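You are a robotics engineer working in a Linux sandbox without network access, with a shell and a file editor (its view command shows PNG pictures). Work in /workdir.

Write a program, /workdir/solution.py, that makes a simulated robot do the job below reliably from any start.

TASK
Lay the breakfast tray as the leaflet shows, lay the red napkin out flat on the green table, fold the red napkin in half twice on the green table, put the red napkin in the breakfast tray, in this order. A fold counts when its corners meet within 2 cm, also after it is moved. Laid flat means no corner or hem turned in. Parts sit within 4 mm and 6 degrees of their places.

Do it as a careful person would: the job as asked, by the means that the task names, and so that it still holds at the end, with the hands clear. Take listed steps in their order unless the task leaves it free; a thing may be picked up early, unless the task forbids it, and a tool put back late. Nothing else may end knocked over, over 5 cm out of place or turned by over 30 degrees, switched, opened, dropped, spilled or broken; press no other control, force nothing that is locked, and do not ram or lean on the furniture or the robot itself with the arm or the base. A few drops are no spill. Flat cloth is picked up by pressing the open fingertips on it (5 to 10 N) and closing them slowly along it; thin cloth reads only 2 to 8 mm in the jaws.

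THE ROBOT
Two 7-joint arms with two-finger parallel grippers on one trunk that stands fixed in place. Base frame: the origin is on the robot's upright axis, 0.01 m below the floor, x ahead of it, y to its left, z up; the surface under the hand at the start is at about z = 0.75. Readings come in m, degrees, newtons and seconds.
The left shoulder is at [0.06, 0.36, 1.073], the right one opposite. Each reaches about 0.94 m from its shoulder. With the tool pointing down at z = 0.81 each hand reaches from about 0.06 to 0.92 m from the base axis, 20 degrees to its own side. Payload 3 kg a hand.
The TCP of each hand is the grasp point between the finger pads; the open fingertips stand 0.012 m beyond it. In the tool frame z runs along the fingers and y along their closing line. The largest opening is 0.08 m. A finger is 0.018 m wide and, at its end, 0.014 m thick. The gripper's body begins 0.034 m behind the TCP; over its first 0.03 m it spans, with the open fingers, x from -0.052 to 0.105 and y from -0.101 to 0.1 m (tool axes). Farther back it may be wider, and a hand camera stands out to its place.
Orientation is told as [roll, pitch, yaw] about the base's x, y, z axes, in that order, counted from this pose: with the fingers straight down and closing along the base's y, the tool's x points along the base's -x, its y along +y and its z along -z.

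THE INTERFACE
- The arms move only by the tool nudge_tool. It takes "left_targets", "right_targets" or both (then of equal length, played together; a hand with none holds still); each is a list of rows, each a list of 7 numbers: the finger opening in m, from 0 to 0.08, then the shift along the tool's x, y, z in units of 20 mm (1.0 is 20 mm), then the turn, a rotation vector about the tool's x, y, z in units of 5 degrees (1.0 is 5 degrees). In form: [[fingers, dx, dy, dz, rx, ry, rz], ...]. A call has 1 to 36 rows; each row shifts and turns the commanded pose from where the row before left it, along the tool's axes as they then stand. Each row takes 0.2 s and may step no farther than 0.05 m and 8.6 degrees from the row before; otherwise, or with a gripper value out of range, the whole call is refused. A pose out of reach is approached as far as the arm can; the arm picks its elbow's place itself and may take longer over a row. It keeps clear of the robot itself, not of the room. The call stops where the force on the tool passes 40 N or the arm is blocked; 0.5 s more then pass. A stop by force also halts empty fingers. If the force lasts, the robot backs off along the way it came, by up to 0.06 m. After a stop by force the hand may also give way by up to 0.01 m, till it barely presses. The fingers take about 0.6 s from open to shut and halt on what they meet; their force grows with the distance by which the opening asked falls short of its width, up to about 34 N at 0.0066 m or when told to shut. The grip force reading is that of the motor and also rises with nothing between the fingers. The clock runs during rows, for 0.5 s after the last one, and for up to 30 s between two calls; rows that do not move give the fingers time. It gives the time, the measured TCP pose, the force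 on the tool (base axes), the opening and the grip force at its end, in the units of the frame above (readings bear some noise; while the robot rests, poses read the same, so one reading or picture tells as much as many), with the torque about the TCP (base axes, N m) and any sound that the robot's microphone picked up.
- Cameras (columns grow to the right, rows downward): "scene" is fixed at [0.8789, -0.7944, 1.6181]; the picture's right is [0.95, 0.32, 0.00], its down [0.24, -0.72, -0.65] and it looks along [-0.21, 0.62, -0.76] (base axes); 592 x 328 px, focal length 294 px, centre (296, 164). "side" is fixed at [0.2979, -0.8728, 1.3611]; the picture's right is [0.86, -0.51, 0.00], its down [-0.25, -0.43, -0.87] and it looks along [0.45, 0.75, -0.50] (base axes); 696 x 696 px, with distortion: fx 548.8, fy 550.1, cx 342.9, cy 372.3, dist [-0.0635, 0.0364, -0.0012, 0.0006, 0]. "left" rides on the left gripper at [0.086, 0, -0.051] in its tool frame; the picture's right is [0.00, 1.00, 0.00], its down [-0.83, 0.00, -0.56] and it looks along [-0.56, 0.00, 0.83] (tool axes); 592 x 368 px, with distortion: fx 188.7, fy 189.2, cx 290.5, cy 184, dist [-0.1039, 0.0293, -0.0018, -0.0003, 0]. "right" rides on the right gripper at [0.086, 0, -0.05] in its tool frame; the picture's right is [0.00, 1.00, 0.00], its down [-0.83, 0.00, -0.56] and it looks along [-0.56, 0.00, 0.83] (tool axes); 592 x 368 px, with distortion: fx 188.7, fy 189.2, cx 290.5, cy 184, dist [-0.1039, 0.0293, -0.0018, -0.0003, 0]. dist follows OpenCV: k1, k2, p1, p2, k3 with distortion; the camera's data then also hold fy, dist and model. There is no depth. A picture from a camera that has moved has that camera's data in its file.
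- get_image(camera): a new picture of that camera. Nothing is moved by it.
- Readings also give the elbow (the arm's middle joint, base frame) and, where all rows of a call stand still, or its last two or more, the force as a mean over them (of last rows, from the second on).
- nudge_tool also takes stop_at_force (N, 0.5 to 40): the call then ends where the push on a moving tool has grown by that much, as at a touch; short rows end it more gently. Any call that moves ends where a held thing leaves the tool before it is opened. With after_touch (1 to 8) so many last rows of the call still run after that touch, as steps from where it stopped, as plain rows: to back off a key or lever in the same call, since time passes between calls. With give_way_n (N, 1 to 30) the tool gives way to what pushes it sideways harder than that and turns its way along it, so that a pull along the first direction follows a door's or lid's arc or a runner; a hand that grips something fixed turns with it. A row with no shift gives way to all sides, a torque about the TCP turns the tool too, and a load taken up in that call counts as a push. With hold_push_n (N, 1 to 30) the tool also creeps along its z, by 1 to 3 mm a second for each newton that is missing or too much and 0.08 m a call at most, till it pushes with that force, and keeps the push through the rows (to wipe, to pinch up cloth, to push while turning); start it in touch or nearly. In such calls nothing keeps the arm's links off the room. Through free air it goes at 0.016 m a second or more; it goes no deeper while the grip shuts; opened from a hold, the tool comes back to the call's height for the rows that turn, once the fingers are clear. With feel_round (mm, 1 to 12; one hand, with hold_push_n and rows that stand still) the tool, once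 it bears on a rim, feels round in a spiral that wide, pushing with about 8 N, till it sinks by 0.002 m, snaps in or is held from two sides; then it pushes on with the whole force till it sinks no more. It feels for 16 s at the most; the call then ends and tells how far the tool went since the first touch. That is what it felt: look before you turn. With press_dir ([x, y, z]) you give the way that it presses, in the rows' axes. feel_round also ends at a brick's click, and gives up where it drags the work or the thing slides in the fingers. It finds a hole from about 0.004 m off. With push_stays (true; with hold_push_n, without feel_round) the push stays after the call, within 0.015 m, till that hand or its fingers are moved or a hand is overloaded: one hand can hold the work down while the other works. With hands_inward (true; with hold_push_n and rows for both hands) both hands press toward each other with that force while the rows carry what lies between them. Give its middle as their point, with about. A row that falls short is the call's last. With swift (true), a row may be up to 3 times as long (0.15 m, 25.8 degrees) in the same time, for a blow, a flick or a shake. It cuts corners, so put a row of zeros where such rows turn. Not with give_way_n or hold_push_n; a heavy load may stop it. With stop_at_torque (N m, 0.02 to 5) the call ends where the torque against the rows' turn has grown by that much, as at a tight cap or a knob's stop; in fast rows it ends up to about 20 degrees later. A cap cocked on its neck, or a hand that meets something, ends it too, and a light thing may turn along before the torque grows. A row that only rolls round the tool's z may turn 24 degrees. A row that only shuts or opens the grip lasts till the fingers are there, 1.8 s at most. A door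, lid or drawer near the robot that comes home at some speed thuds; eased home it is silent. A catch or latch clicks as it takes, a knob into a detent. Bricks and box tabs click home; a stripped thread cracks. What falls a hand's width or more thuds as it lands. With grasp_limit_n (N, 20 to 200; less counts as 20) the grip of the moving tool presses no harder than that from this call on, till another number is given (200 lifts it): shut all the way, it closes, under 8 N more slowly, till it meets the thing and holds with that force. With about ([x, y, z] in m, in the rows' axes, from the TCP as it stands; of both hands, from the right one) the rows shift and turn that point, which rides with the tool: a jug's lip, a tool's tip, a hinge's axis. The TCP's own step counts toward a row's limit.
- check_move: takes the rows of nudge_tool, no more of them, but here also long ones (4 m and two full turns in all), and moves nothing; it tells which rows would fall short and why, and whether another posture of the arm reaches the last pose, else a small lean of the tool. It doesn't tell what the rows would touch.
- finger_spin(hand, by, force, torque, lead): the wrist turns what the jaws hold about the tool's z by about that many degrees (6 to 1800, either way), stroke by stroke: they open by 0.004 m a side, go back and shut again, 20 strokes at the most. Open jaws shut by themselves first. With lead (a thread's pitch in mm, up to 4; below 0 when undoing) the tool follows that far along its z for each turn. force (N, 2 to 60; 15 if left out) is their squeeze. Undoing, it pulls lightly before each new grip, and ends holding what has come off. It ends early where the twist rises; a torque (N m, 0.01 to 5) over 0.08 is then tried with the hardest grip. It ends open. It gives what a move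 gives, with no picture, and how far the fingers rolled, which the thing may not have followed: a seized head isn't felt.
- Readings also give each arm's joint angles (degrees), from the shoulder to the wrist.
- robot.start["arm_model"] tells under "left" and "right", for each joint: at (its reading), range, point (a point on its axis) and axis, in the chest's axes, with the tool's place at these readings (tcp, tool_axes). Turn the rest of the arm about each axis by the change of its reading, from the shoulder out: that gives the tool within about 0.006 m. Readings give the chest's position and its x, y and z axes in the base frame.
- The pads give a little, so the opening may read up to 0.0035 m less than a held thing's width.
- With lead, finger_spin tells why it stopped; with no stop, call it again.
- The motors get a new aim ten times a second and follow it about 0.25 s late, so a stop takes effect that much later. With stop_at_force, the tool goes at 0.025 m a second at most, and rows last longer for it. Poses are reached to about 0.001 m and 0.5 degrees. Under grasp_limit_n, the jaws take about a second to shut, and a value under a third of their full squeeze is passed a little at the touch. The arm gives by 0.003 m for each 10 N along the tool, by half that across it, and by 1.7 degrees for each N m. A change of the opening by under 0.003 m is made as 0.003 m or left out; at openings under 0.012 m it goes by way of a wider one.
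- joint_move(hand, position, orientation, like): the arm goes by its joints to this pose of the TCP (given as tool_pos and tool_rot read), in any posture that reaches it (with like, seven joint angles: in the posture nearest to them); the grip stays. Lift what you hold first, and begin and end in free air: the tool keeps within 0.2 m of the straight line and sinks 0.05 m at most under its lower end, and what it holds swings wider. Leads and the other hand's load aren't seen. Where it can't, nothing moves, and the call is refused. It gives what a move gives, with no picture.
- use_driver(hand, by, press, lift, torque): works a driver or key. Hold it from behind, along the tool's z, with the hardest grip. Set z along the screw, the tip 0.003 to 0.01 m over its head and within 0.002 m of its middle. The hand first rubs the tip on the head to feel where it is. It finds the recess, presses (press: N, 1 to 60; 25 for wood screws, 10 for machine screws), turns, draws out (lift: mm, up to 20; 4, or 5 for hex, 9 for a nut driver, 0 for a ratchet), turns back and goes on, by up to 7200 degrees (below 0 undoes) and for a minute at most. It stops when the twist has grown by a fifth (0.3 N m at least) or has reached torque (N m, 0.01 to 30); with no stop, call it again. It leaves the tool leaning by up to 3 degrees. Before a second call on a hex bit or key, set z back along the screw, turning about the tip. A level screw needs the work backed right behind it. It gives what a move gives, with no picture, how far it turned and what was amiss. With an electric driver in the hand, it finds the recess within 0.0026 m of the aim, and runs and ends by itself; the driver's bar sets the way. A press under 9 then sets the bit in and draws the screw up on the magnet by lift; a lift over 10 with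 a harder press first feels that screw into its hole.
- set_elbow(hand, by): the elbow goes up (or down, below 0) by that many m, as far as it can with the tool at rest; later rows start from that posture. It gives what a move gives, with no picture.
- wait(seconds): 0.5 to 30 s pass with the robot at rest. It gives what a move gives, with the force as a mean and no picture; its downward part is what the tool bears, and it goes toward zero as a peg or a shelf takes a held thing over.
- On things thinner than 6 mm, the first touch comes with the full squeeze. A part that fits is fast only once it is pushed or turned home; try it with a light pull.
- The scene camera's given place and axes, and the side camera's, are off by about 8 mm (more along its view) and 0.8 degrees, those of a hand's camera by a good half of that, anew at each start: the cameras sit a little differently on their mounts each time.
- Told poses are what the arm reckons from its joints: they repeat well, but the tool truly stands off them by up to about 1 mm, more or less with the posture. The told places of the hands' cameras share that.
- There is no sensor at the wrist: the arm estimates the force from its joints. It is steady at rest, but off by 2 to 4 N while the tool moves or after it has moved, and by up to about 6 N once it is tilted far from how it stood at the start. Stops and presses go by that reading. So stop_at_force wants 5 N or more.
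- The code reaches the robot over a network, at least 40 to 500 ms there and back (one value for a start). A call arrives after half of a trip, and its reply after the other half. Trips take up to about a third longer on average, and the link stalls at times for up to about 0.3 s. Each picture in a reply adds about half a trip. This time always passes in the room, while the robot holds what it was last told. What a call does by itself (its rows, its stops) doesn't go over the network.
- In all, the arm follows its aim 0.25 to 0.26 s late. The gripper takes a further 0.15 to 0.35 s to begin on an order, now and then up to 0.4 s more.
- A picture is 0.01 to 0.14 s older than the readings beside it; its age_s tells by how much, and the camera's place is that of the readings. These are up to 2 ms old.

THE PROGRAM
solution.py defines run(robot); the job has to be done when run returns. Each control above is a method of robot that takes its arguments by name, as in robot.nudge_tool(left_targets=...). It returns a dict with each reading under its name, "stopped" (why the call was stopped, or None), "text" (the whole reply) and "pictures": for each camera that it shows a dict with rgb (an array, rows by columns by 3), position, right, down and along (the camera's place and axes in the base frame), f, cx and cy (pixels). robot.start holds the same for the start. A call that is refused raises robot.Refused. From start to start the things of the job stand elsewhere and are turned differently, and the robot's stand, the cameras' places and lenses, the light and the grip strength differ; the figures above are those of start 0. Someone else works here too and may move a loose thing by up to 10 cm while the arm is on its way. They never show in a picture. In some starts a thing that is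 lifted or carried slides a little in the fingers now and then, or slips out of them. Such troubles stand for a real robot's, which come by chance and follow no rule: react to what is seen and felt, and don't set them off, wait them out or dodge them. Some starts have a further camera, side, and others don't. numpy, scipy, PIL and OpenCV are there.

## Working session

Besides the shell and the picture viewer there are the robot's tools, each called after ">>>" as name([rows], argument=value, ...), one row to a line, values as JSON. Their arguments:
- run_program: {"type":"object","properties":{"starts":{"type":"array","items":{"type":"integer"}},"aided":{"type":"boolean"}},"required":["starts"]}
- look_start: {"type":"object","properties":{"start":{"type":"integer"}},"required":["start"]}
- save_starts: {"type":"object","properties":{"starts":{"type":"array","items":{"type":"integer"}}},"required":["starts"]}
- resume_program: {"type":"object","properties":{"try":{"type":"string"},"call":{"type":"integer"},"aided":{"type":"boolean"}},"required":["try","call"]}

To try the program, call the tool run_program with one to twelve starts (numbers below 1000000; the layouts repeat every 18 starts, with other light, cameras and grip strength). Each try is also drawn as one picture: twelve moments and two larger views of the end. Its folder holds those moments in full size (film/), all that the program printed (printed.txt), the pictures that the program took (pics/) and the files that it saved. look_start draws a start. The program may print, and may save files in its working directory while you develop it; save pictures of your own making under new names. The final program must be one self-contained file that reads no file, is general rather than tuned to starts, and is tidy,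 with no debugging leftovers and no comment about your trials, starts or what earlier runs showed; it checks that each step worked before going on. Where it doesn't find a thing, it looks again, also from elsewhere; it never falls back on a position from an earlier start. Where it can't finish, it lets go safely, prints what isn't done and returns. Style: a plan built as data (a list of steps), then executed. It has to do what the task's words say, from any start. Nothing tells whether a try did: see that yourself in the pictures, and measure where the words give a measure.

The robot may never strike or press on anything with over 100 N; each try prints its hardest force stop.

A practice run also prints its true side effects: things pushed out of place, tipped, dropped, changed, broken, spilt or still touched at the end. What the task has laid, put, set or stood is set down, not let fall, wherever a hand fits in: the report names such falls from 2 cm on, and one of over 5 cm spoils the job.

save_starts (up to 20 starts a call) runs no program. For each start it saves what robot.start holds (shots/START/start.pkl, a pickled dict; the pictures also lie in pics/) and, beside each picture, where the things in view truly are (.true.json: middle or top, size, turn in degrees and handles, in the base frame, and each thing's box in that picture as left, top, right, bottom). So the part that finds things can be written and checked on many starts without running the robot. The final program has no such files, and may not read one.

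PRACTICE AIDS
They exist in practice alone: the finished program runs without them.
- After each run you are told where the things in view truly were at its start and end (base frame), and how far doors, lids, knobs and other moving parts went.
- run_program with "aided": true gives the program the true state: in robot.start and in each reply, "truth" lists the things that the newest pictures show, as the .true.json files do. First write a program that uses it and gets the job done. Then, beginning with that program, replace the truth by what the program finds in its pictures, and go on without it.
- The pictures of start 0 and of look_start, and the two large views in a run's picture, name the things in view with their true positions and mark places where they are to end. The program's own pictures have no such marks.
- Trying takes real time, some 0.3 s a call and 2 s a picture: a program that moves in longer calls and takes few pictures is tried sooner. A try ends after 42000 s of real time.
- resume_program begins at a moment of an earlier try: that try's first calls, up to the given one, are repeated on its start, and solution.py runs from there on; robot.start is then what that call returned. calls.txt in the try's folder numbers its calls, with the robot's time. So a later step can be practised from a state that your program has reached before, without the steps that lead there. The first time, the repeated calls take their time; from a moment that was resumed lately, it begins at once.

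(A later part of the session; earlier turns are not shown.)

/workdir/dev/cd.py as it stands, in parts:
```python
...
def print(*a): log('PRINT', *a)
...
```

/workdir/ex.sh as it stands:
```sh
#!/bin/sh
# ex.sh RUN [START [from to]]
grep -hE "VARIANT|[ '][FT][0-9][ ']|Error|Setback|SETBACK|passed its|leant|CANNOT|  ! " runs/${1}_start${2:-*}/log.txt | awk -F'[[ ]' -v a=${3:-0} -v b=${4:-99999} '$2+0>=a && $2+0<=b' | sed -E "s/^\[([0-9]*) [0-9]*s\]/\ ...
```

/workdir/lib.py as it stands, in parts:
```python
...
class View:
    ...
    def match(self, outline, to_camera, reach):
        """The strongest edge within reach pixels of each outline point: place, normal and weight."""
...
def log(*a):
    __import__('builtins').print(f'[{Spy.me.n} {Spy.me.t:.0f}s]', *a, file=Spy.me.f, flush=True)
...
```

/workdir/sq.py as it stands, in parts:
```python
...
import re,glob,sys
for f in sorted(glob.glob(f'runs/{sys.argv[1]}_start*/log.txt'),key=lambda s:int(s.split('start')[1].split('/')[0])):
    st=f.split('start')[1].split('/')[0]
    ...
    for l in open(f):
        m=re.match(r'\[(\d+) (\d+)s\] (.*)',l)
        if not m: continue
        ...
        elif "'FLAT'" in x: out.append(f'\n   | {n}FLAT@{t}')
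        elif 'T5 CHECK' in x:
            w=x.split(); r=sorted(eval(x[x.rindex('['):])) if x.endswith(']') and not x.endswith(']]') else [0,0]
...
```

View /workdir/pics/a.png

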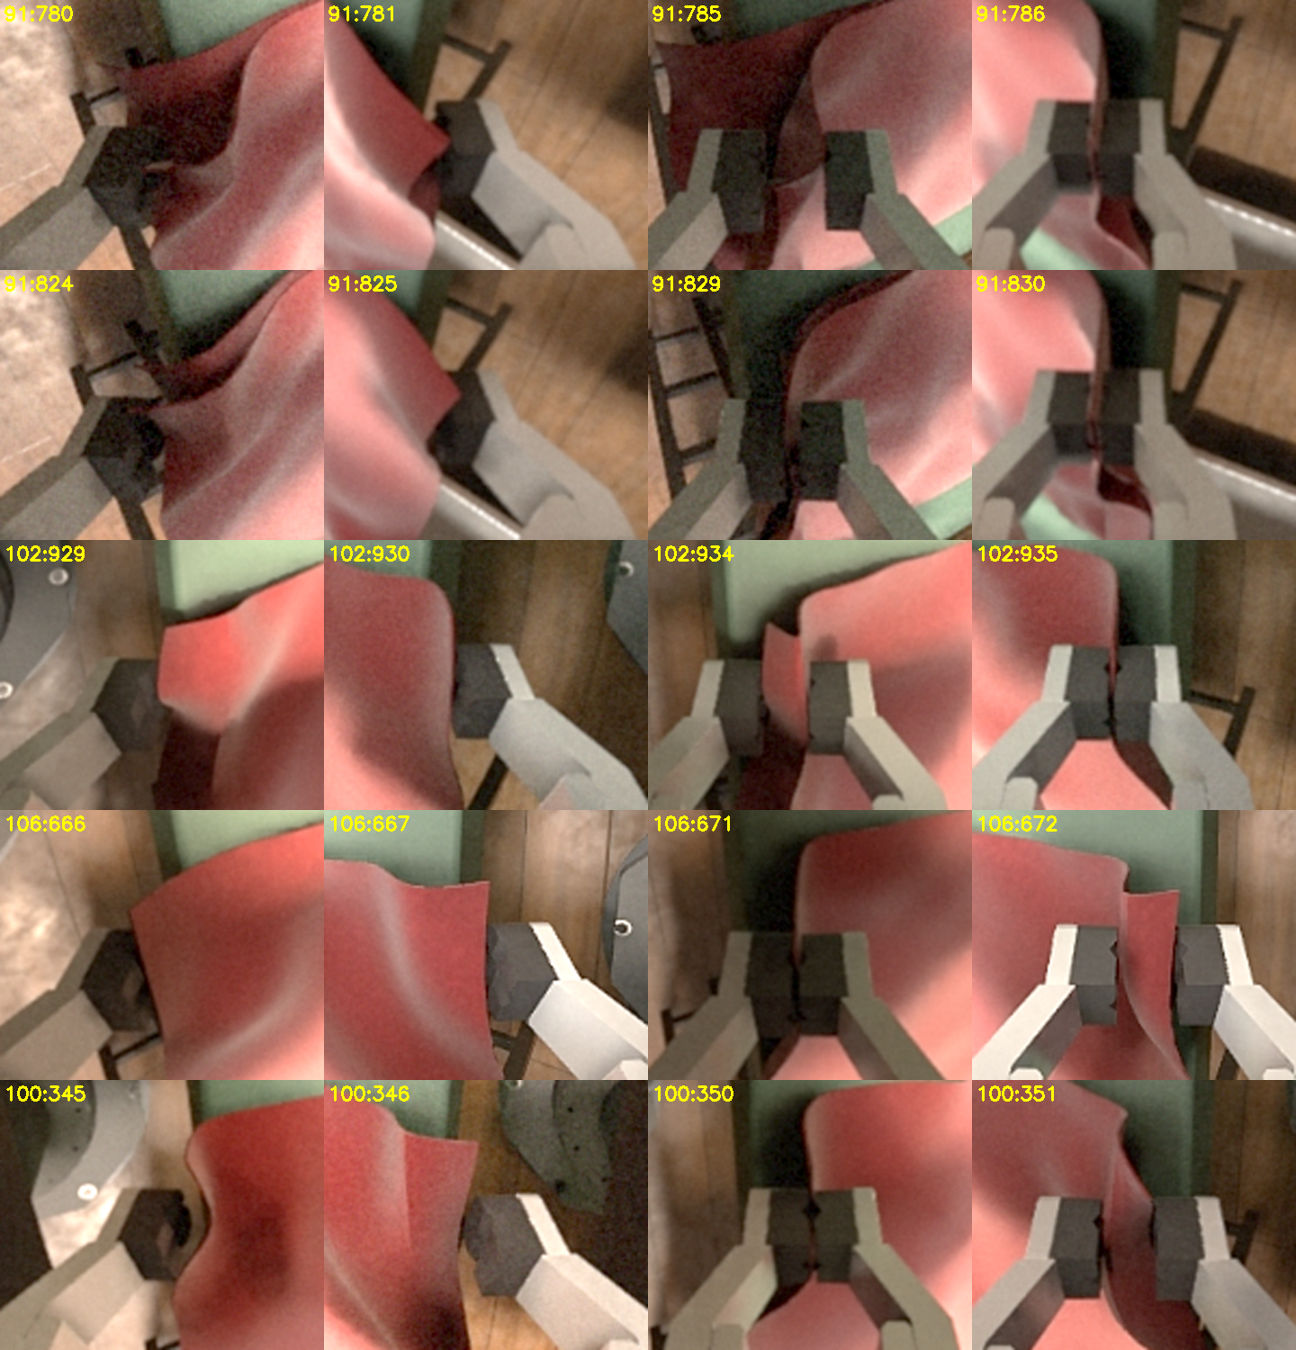

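```bash
cd /workdir && cat > g1.py <<'EOF'
"""g1.py RUN: per scoop and hand: near corners at the edge -> after lifting -> gap, bite"""
import re,glob,sys,numpy as np
for f in sorted(glob.glob(f'runs/{sys.argv[1]}_start*/log.txt')):
    st=f.split('start')[1].split('/')[0]; k=0
    for l in open(f):
        m=re.match(r'\[(\d+) (\d+)s\] (.*)',l)
        if not m: continue
        n,t,x=m.groups()
        if x.startswith("bring_to_edge ('T1'"): d=eval(x[14:]); o=np.array(d[2]); near=np.flatnonzero(o[:,0]<100); near=near[np.argsort(-o[near,1])]; est=[p[0] for p in d[1][0]]
        elif x.startswith('T2 4'): roll=x.split()[2]; o4=np.array(eval(x[x.index('[['):x.index(']]')+2]))
        elif x.startswith('T2 ') and '(' in x:
            k+=1
            if k>int((sys.argv[2:] or [4])[0]): continue
            g=eval(x[x.index(']]')+3:x.index('(')]); b=eval(x[x.index('('):])[0]; F=1+(abs(o[near[0],1]-o[near[1],1])<100)
            print(st,n,'F%d'%F,roll,est,' | '.join(f'{o[i,0]},{o[i,2]} > {o4[i,0]},{o4[i,2]}' for i in near),g,[q[2] for q in b][:3-F])
EOF
python g1.py 142; ./ex.sh 142 102 986 1010 | cut -c1-200;  ./ex.sh 142 102 1190 1245| cut -c1-200; echo; ./ex.sh 142 91 1080 1112 | cut -c1-200
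```

```text
100 351 F1 r30 [-19, -20] -20,-5 > -8,18 | -18,-8 > -8,9 [1.8, 12.6] [3, 10]
100 409 F1 r29 [-18, -18] -22,-2 > -9,18 | -18,-12 > -18,-12 [1.8, 0.0] [4, -23]
100 467 F1 r29 [-17, -18] -22,-4 > -10,17 | -17,-12 > -17,-11 [1.8, 0.0] [8, -23]
100 525 F1 r29 [-17, -18] -22,-3 > -17,19 | -17,-12 > -17,-11 [1.8, 0.0] [7, -24]
101 895 F1 r26 [-21, -21] -20,6 > -4,21 | -22,-4 > -19,22 [1.8, 1.8] [7, 19]
101 959 F2 r35 [-24, -19] -11,-1 > -8,12 | -18,-5 > -17,16 [2.1, 2.1] [20]
102 935 F1 r37 [-21, -21] -5,-15 > -7,10 | -13,-8 > -11,14 [12.0, 1.9] [-4, 7]
102 1194 F1 r37 [-18, -20] -4,-17 > -13,9 | -15,-8 > -13,16 [13.2, 1.9] [4, 9]
103 1613 F1 r42 [-22, -23] -10,16 > 2,24 | -19,-7 > -16,19 [1.8, 1.8] [8, 17]
106 672 F1 r40 [-24, -21] -17,-6 > -15,11 | -14,-15 > -10,10 [1.8, 14.7] [7, -1]
106 715 F1 r40 [-18, -16] -16,-9 > -16,12 | -12,-16 > -13,11 [1.8, 1.8] [11, 13]
106 812 F2 r39 [-23, -23] -17,-11 > -17,15 | -23,-10 > -19,26 [2.2, 2.2] [16]
90 599 F1 r40 [-23, -21] -17,-13 > -19,13 | -14,-9 > -17,8 [1.8, 1.8] [13, 8]
90 1063 F1 r40 [-20, -20] -13,-17 > -8,5 | -15,7 > -3,20 [2.2, 1.8] [2, 14]
90 1124 F2 r39 [-23, -21] -18,-6 > -16,16 | -17,16 > -14,18 [2.2, 2.2] [16]
91 722 F1 r44 [-22, -17] -11,16 > -6,24 | -17,-12 > -18,16 [1.8, 1.8] [3, 18]
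91 786 F2 r39 [-25, -21] -11,-17 > -14,-16 | -18,-17 > -15,17 [14.4, 2.1] [15]
91 830 F2 r39 [-22, -16] -7,-14 > -10,4 | -12,-16 > -15,14 [3.6, 2.1] [17]
91 874 F2 r39 [-23, -21] -5,-18 > -8,3 | -16,-11 > -15,19 [3.6, 2.1] [19]
93 449 F1 r39 [-22, -24] -26,5 > -8,30 | -16,-6 > -15,15 [1.7, 1.7] [21, 8]
93 513 F2 r40 [-23, -22] -16,-11 > -19,15 | -15,-13 > -18,13 [2.4, 2.0] [22]
95 568 F1 r40 [-22, -22] -20,-1 > -17,19 | -16,2 > -14,13 [2.0, 2.0] [18, 10]
95 629 F2 r40 [-22, -22] -13,-2 > -12,15 | -14,-13 > -16,15 [2.3, 2.3] [14]
98 674 F1 r41 [-23, -21] -16,9 > -6,22 | -17,-13 > -20,15 [1.8, 1.8] [7, 12]
98 739 F2 r40 [-21, -21] -15,-11 > -14,13 | -17,-11 > -19,18 [2.3, 2.2] [22]
98 920 F1 r41 [-21, -22] -22,-10 > -21,19 | -22,-6 > -19,17 [1.8, 1.8] [21, 13]
98 984 F2 r39 [-24, -21] -12,-1 > -11,19 | -15,-16 > -20,10 [2.2, 2.2] [14]
986 T0 True 0 [[400 184 1] [405 -176 1] [33 -184 7] [32 188 1]] [360 521 368 372 521 373])
996 T0 True 0 [[349 184 1] [353 -183 1] [-14 -186 -8] [-4 182 -17]] [367 519 354 367 511 368])
999 T1 [[[-19 166] [-20 -167]] [[352 183] [348 -185]]] [[349 184 1] [353 -183 1] [-14 -186 -8] [-4 182 -17]] [367 519 354 367 511 368] [0.261 0.007 0.739])
999 T1 lean [23 20])
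1003   ! nudge_tool ["stopped in row 5 (right hand): the arm was blocked (arm near the robots body); the commanded pose is now the measured one"]
1003 SETBACK in fold_napkin stopped in row 5 (right hand): the arm was blocked (arm near the robots body); the commanded pose is now the measured one
1194 T2 7 r26 [[349 184 1] [352 -182 1] [2 -180 35] [-2 179 28]] [13.2 1.9] ([[16 -6 4] [15 0 9]] [[-66 -20 126 165 -49 21 27] [-71 -20 126 163 -68 16 34]])
1194 SETBACK in fold_napkin the fingers did not catch the hem neatly
1209 T0 True 0 [[401 184 1] [405 -177 1] [33 -183 7] [32 188 1]] [361 521 369 372 522 372])
1219 T0 True 0 [[350 184 1] [353 -183 1] [-15 -185 -7] [-4 183 -17]] [367 519 355 368 511 368])
1222 T1 [[[-19 166] [-18 -167]] [[353 182] [348 -185]]] [[350 184 1] [353 -183 1] [-15 -185 -7] [-4 183 -17]] [367 519 355 368 511 368] [0.261 0.007 0.739])
1222 T1 lean [24 19])
1232 T2 4 r37 [[350 184 1] [353 -183 1] [-14 -184 18] [-6 182 7]] [79.6 79.8] 
1234   ! nudge_tool [stopped in row 6 (left hand): the held thing left the tool; the commanded pose is now the measured one]
1234 SETBACK in fold_napkin stopped in row 6 (left hand): the held thing left the tool; the commanded pose is now the measured one
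1244 SETBACK in bring_to_edge the napkin is not in view

1087 T0 True 1 [[-4 99 -18] [350 101 11] [340 102 9] [-13 88 -7]] [356 345 18 10 365 354])
1090 T1 [[[-23 76] [-18 -64]] [[355 100] [349 -81]]] [[-4 99 -18] [350 101 11] [340 102 9] [-13 88 -7]] [356 345 18 10 365 354] [0.317 -0.0 0.731])
1090 T1 lean [3 -2])
1100 T2 4 r39 [[-9 93 -2] [350 101 11] [340 102 9] [-10 84 18]] [80.0 80.0] 
1102   ! nudge_tool [stopped in row 6 (right hand): the held thing left the tool; the commanded pose is now the measured one]
1102 SETBACK in fold_napkin stopped in row 6 (right hand): the held thing left the tool; the commanded pose is now the measured one
1112 SETBACK in bring_to_edge the napkin is not in view
```

```bash
cd /workdir && cat > g2.py <<'EOF'
"""g2.py RUN: per fold: error of the far-corner estimates, drag, and top minus bottom corners"""
import re,glob,sys,numpy as np
J=lambda a:str(np.array(a).tolist()).replace(' ','')
for f in sorted(glob.glob(f'runs/{sys.argv[1]}_start*/log.txt')):
    st=f.split('start')[1].split('/')[0]; fresh=False
    for l in open(f):
        m=re.match(r'\[(\d+) (\d+)s\] (.*)',l)
        if not m: continue
        n,t,x=m.groups(); arr=lambda:np.array(eval(x[x.index('[['):x.index(']]')+2]))
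        if x.startswith("bring_to_edge ('T1'"):
            d=eval(x[14:]); o=np.array(d[2]); near=np.flatnonzero(o[:,0]<100); near=near[np.argsort(-o[near,1])]; far=np.flatnonzero(o[:,0]>100); far=far[np.argsort(-o[far,1])]; est=np.array(d[1][1])
        elif x.startswith('T3'): o3=arr(); y=x[x.index(']]')+2:]; est3=np.array(eval(y[y.index('[['):y.index(']]')+2]))
        elif x.startswith("fold_napkin ('T4'"): o4=arr(); fresh=True
        elif 'T5 CHECK' in x and fresh:
            fresh=False; F=1+(abs(o[near[0],1]-o[near[1],1])<100); chk=x[11:x.index('[[')]
            if F==1: print(st,n,'F1 est',J(est-o[far,:2]),'drag',J((o4-o)[far,:2]),'est3',J(est3-o4[far,:2]),'top',J(o4[near]-o4[far]),chk)
            else: print(st,n,'F2 est',J(est[0]-o[far,:2]),'drag',J((o4-o)[far[0],:2]),'rel est3: low',J(o4[far]-np.r_[est3[0],0]),'top',J(o4[near]-np.r_[est3[0],0]),chk)
EOF
python g2.py 142 | sort -k3,3 -s; ./ex.sh 142 90 612 646 | cut -c1-200;  ./ex.sh 142 103 1627 1662| cut -c1-200
```

```text
101 909 F1 est [[-4,3],[15,-17]] drag [[2,-2],[21,-7]] est3 [[-6,5],[-6,-10]] top [[-5,7,-1],[5,1,2]] True [183 377 184 370] 4 [2 3 3 8] 
103 1627 F1 est [[0,-2],[3,-3]] drag [[4,0],[1,0]] est3 [[-5,-1],[2,-2]] top [[-5,-1,1],[2,4,-2]] True [186 376 184 372] 2 [1 3 3 5] 
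106 729 F1 est [[-2,-2],[-4,-1]] drag [[5,-4],[17,-6]] est3 [[-7,5],[-16,9]] top [[-9,0,1],[-3,17,12]] True [182 378 182 377] 4 [2 3 3 2] 
90 612 F1 est [[-3,-3],[0,-2]] drag [[3,0],[1,0]] est3 [[-5,1],[-1,-2]] top [[-6,-2,3],[-2,0,4]] True [182 375 187 370] 4 [3 3 4 5] 
90 1076 F1 est [[1,-3],[-8,-5]] drag [[42,-5],[-3,1]] est3 [[-49,9],[1,-5]] top [[-33,-2,18],[-3,-7,-1]] True [185 374 186 361] 4 [1 3 4 2] 
91 736 F1 est [[6,2],[1,-1]] drag [[12,0],[5,-3]] est3 [[-6,2],[-2,6]] top [[0,3,5],[4,14,0]] True [183 374 185 372] 4 [4 4 3 6] 
93 462 F1 est [[-1,1],[2,-3]] drag [[12,4],[6,1]] est3 [[-13,-4],[-3,3]] top [[1,-1,0],[5,5,2]] True [181 375 185 371] 3 [5 4 3 6] 
95 581 F1 est [[-2,-2],[2,-3]] drag [[10,-2],[1,-3]] est3 [[-12,1],[2,4]] top [[3,-8,0],[1,6,-1]] True [184 379 185 366] 4 [3 3 4 3] 
98 688 F1 est [[3,-4],[-3,-3]] drag [[5,-4],[1,-1]] est3 [[-2,0],[-1,1]] top [[-4,2,0],[0,4,1]] True [185 371 184 371] 3 [6 2 4 3] 
98 934 F1 est [[2,-5],[10,-7]] drag [[14,1],[4,-2]] est3 [[-12,-6],[6,-5]] top [[3,-16,1],[5,1,3]] True [182 371 185 373] 2 [3 2 4 7] 
101 972 F2 est [[9,0],[9,5]] drag [10,1] rel est3: low [[2,-3,3],[6,-3,3]] top [[6,1,8],[19,-10,11]] True [184 185 181 187] 5 [7 5 4 8] 
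106 825 F2 est [[-2,-1],[15,2]] drag [7,0] rel est3: low [[5,-3,0],[-5,-3,5]] top [[11,-12,12],[17,-19,4]] True [192 184 184 189] 4 [16  4  5  6] 
90 1137 F2 est [[8,-6],[2,-5]] drag [0,0] rel est3: low [[-8,1,1],[0,-1,1]] top [[7,-2,9],[10,0,9]] True [188 181 189 183] 1 [4 7 6 5] 
93 527 F2 est [[6,-1],[0,3]] drag [16,3] rel est3: low [[10,9,1],[13,6,1]] top [[17,1,9],[5,1,8]] True [190 184 186 186] 1 [9 3 5 3] 
95 642 F2 est [[7,-2],[1,-1]] drag [4,-1] rel est3: low [[-2,-1,3],[1,0,2]] top [[0,0,5],[-1,0,9]] True [184 187 187 184] 1 [2 3 2 4] 
98 752 F2 est [[3,-3],[7,-2]] drag [13,-1] rel est3: low [[14,0,1],[11,-3,2]] top [[8,-2,11],[16,-8,11]] True [188 183 189 185] 1 [8 2 4 7] 
98 997 F2 est [[4,-2],[3,3]] drag [-1,1] rel est3: low [[-6,3,2],[-4,0,2]] top [[4,2,4],[6,2,5]] True [192 185 188 186] 1 [5 7 7 9] 
612 T5 CHECK 1 True [182 375 187 370] 4 [3 3 4 5] [[350 189] [168 188] [166 -187] [353 -181]] [368 368 7 4 366 366]
622 T0 True 49 [[187 286 1] [462 44 3] [461 43 7] [182 281 5]] [367 367 8 4 367 367])
632 T0 True 40 [[45 194 1] [409 182 3] [410 180 7] [45 186 5]] [364 365 9 5 364 365])
642 T0 True 4 [[-16 93 -9] [343 108 3] [343 106 7] [-19 86 1]] [360 360 12 4 362 362])
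645 SETBACK in bring_to_edge the napkin has lost its shape
1627 T5 CHECK 1 True [186 376 184 372] 2 [1 3 3 5] [[355 187] [169 194] [166 -183] [350 -185]] [6 367 366 372 371 5]
1638 T0 True 50 [[461 40 6] [465 35 9] [185 284 0] [184 280 1]] [7 368 367 375 373 4])
1648 T0 True 41 [[406 181 6] [412 179 8] [39 187 0] [41 182 1]] [6 367 365 373 371 5])
1658 T0 True 3 [[342 112 6] [348 110 9] [-13 97 -15] [-13 91 -13]] [7 356 357 362 363 6])
1661 SETBACK in bring_to_edge the napkin has lost its shape
```

```bash
cd /workdir && ls && wc -l src/* && cat build.sh
```

```text
J.pkl
__pycache__
arm_model.pkl
ba.pkl
ba.py
build.sh
cc.py
dev
ed.py
ex.sh
f2.py
f3.py
flat.pkl
fv.py
g1.py
g2.py
ik.py
jt.py
lay.py
lg.sh
lib.py
ln.sh
mem.sh
mock.py
mont.py
nl.sh
pad.py
pad2.py
pics
q.py
runs
rv.py
sh.py
shots
sm.py
solution.py
sp.py
sq.py
src
src_old1
src_old10
src_old11
src_old12
src_old2
src_old3
src_old4
src_old5
src_old6
src_old7
src_old8
src_old9
start0
sv.py
t1.py
t10.py
t11.py
t12.py
t13.py
t14.py
t15.py
t16.py
t17.py
t18.py
t19.py
t1b.py
t2.py
t20.py
t21.py
t22.py
t23.py
t24.py
t25.py
t26.py
t27.py
t3.py
t30.py
t31.py
t4.py
t5.py
t6.py
t7.py
t8.py
t9.py
t_list.py
tables.pkl
tc.py
tops.py
tv1.py
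tv2.py
tv3.py
tv4.py
tv5.py
vis.py
   135 src/10_base.py
   134 src/20_shapes.py
   179 src/30_view.py
   179 src/40_world.py
   199 src/50_arms.py
   190 src/60_bench.py
   336 src/70_parts.py
   151 src/80_cloth.py
   271 src/85_lift.py
   293 src/90_napkin.py
   169 src/92_fold.py
    91 src/93_tray.py
    66 src/95_plan.py
  2393 total
#!/bin/sh
# build.sh [extra dev files]: concatenates src/*.py (+ dev files) into solution.py
cd /workdir && cat src/*.py "$@" > solution.py && cat src/*.py dev/debug.py > lib.py && python3 -m py_compile solution.py
```

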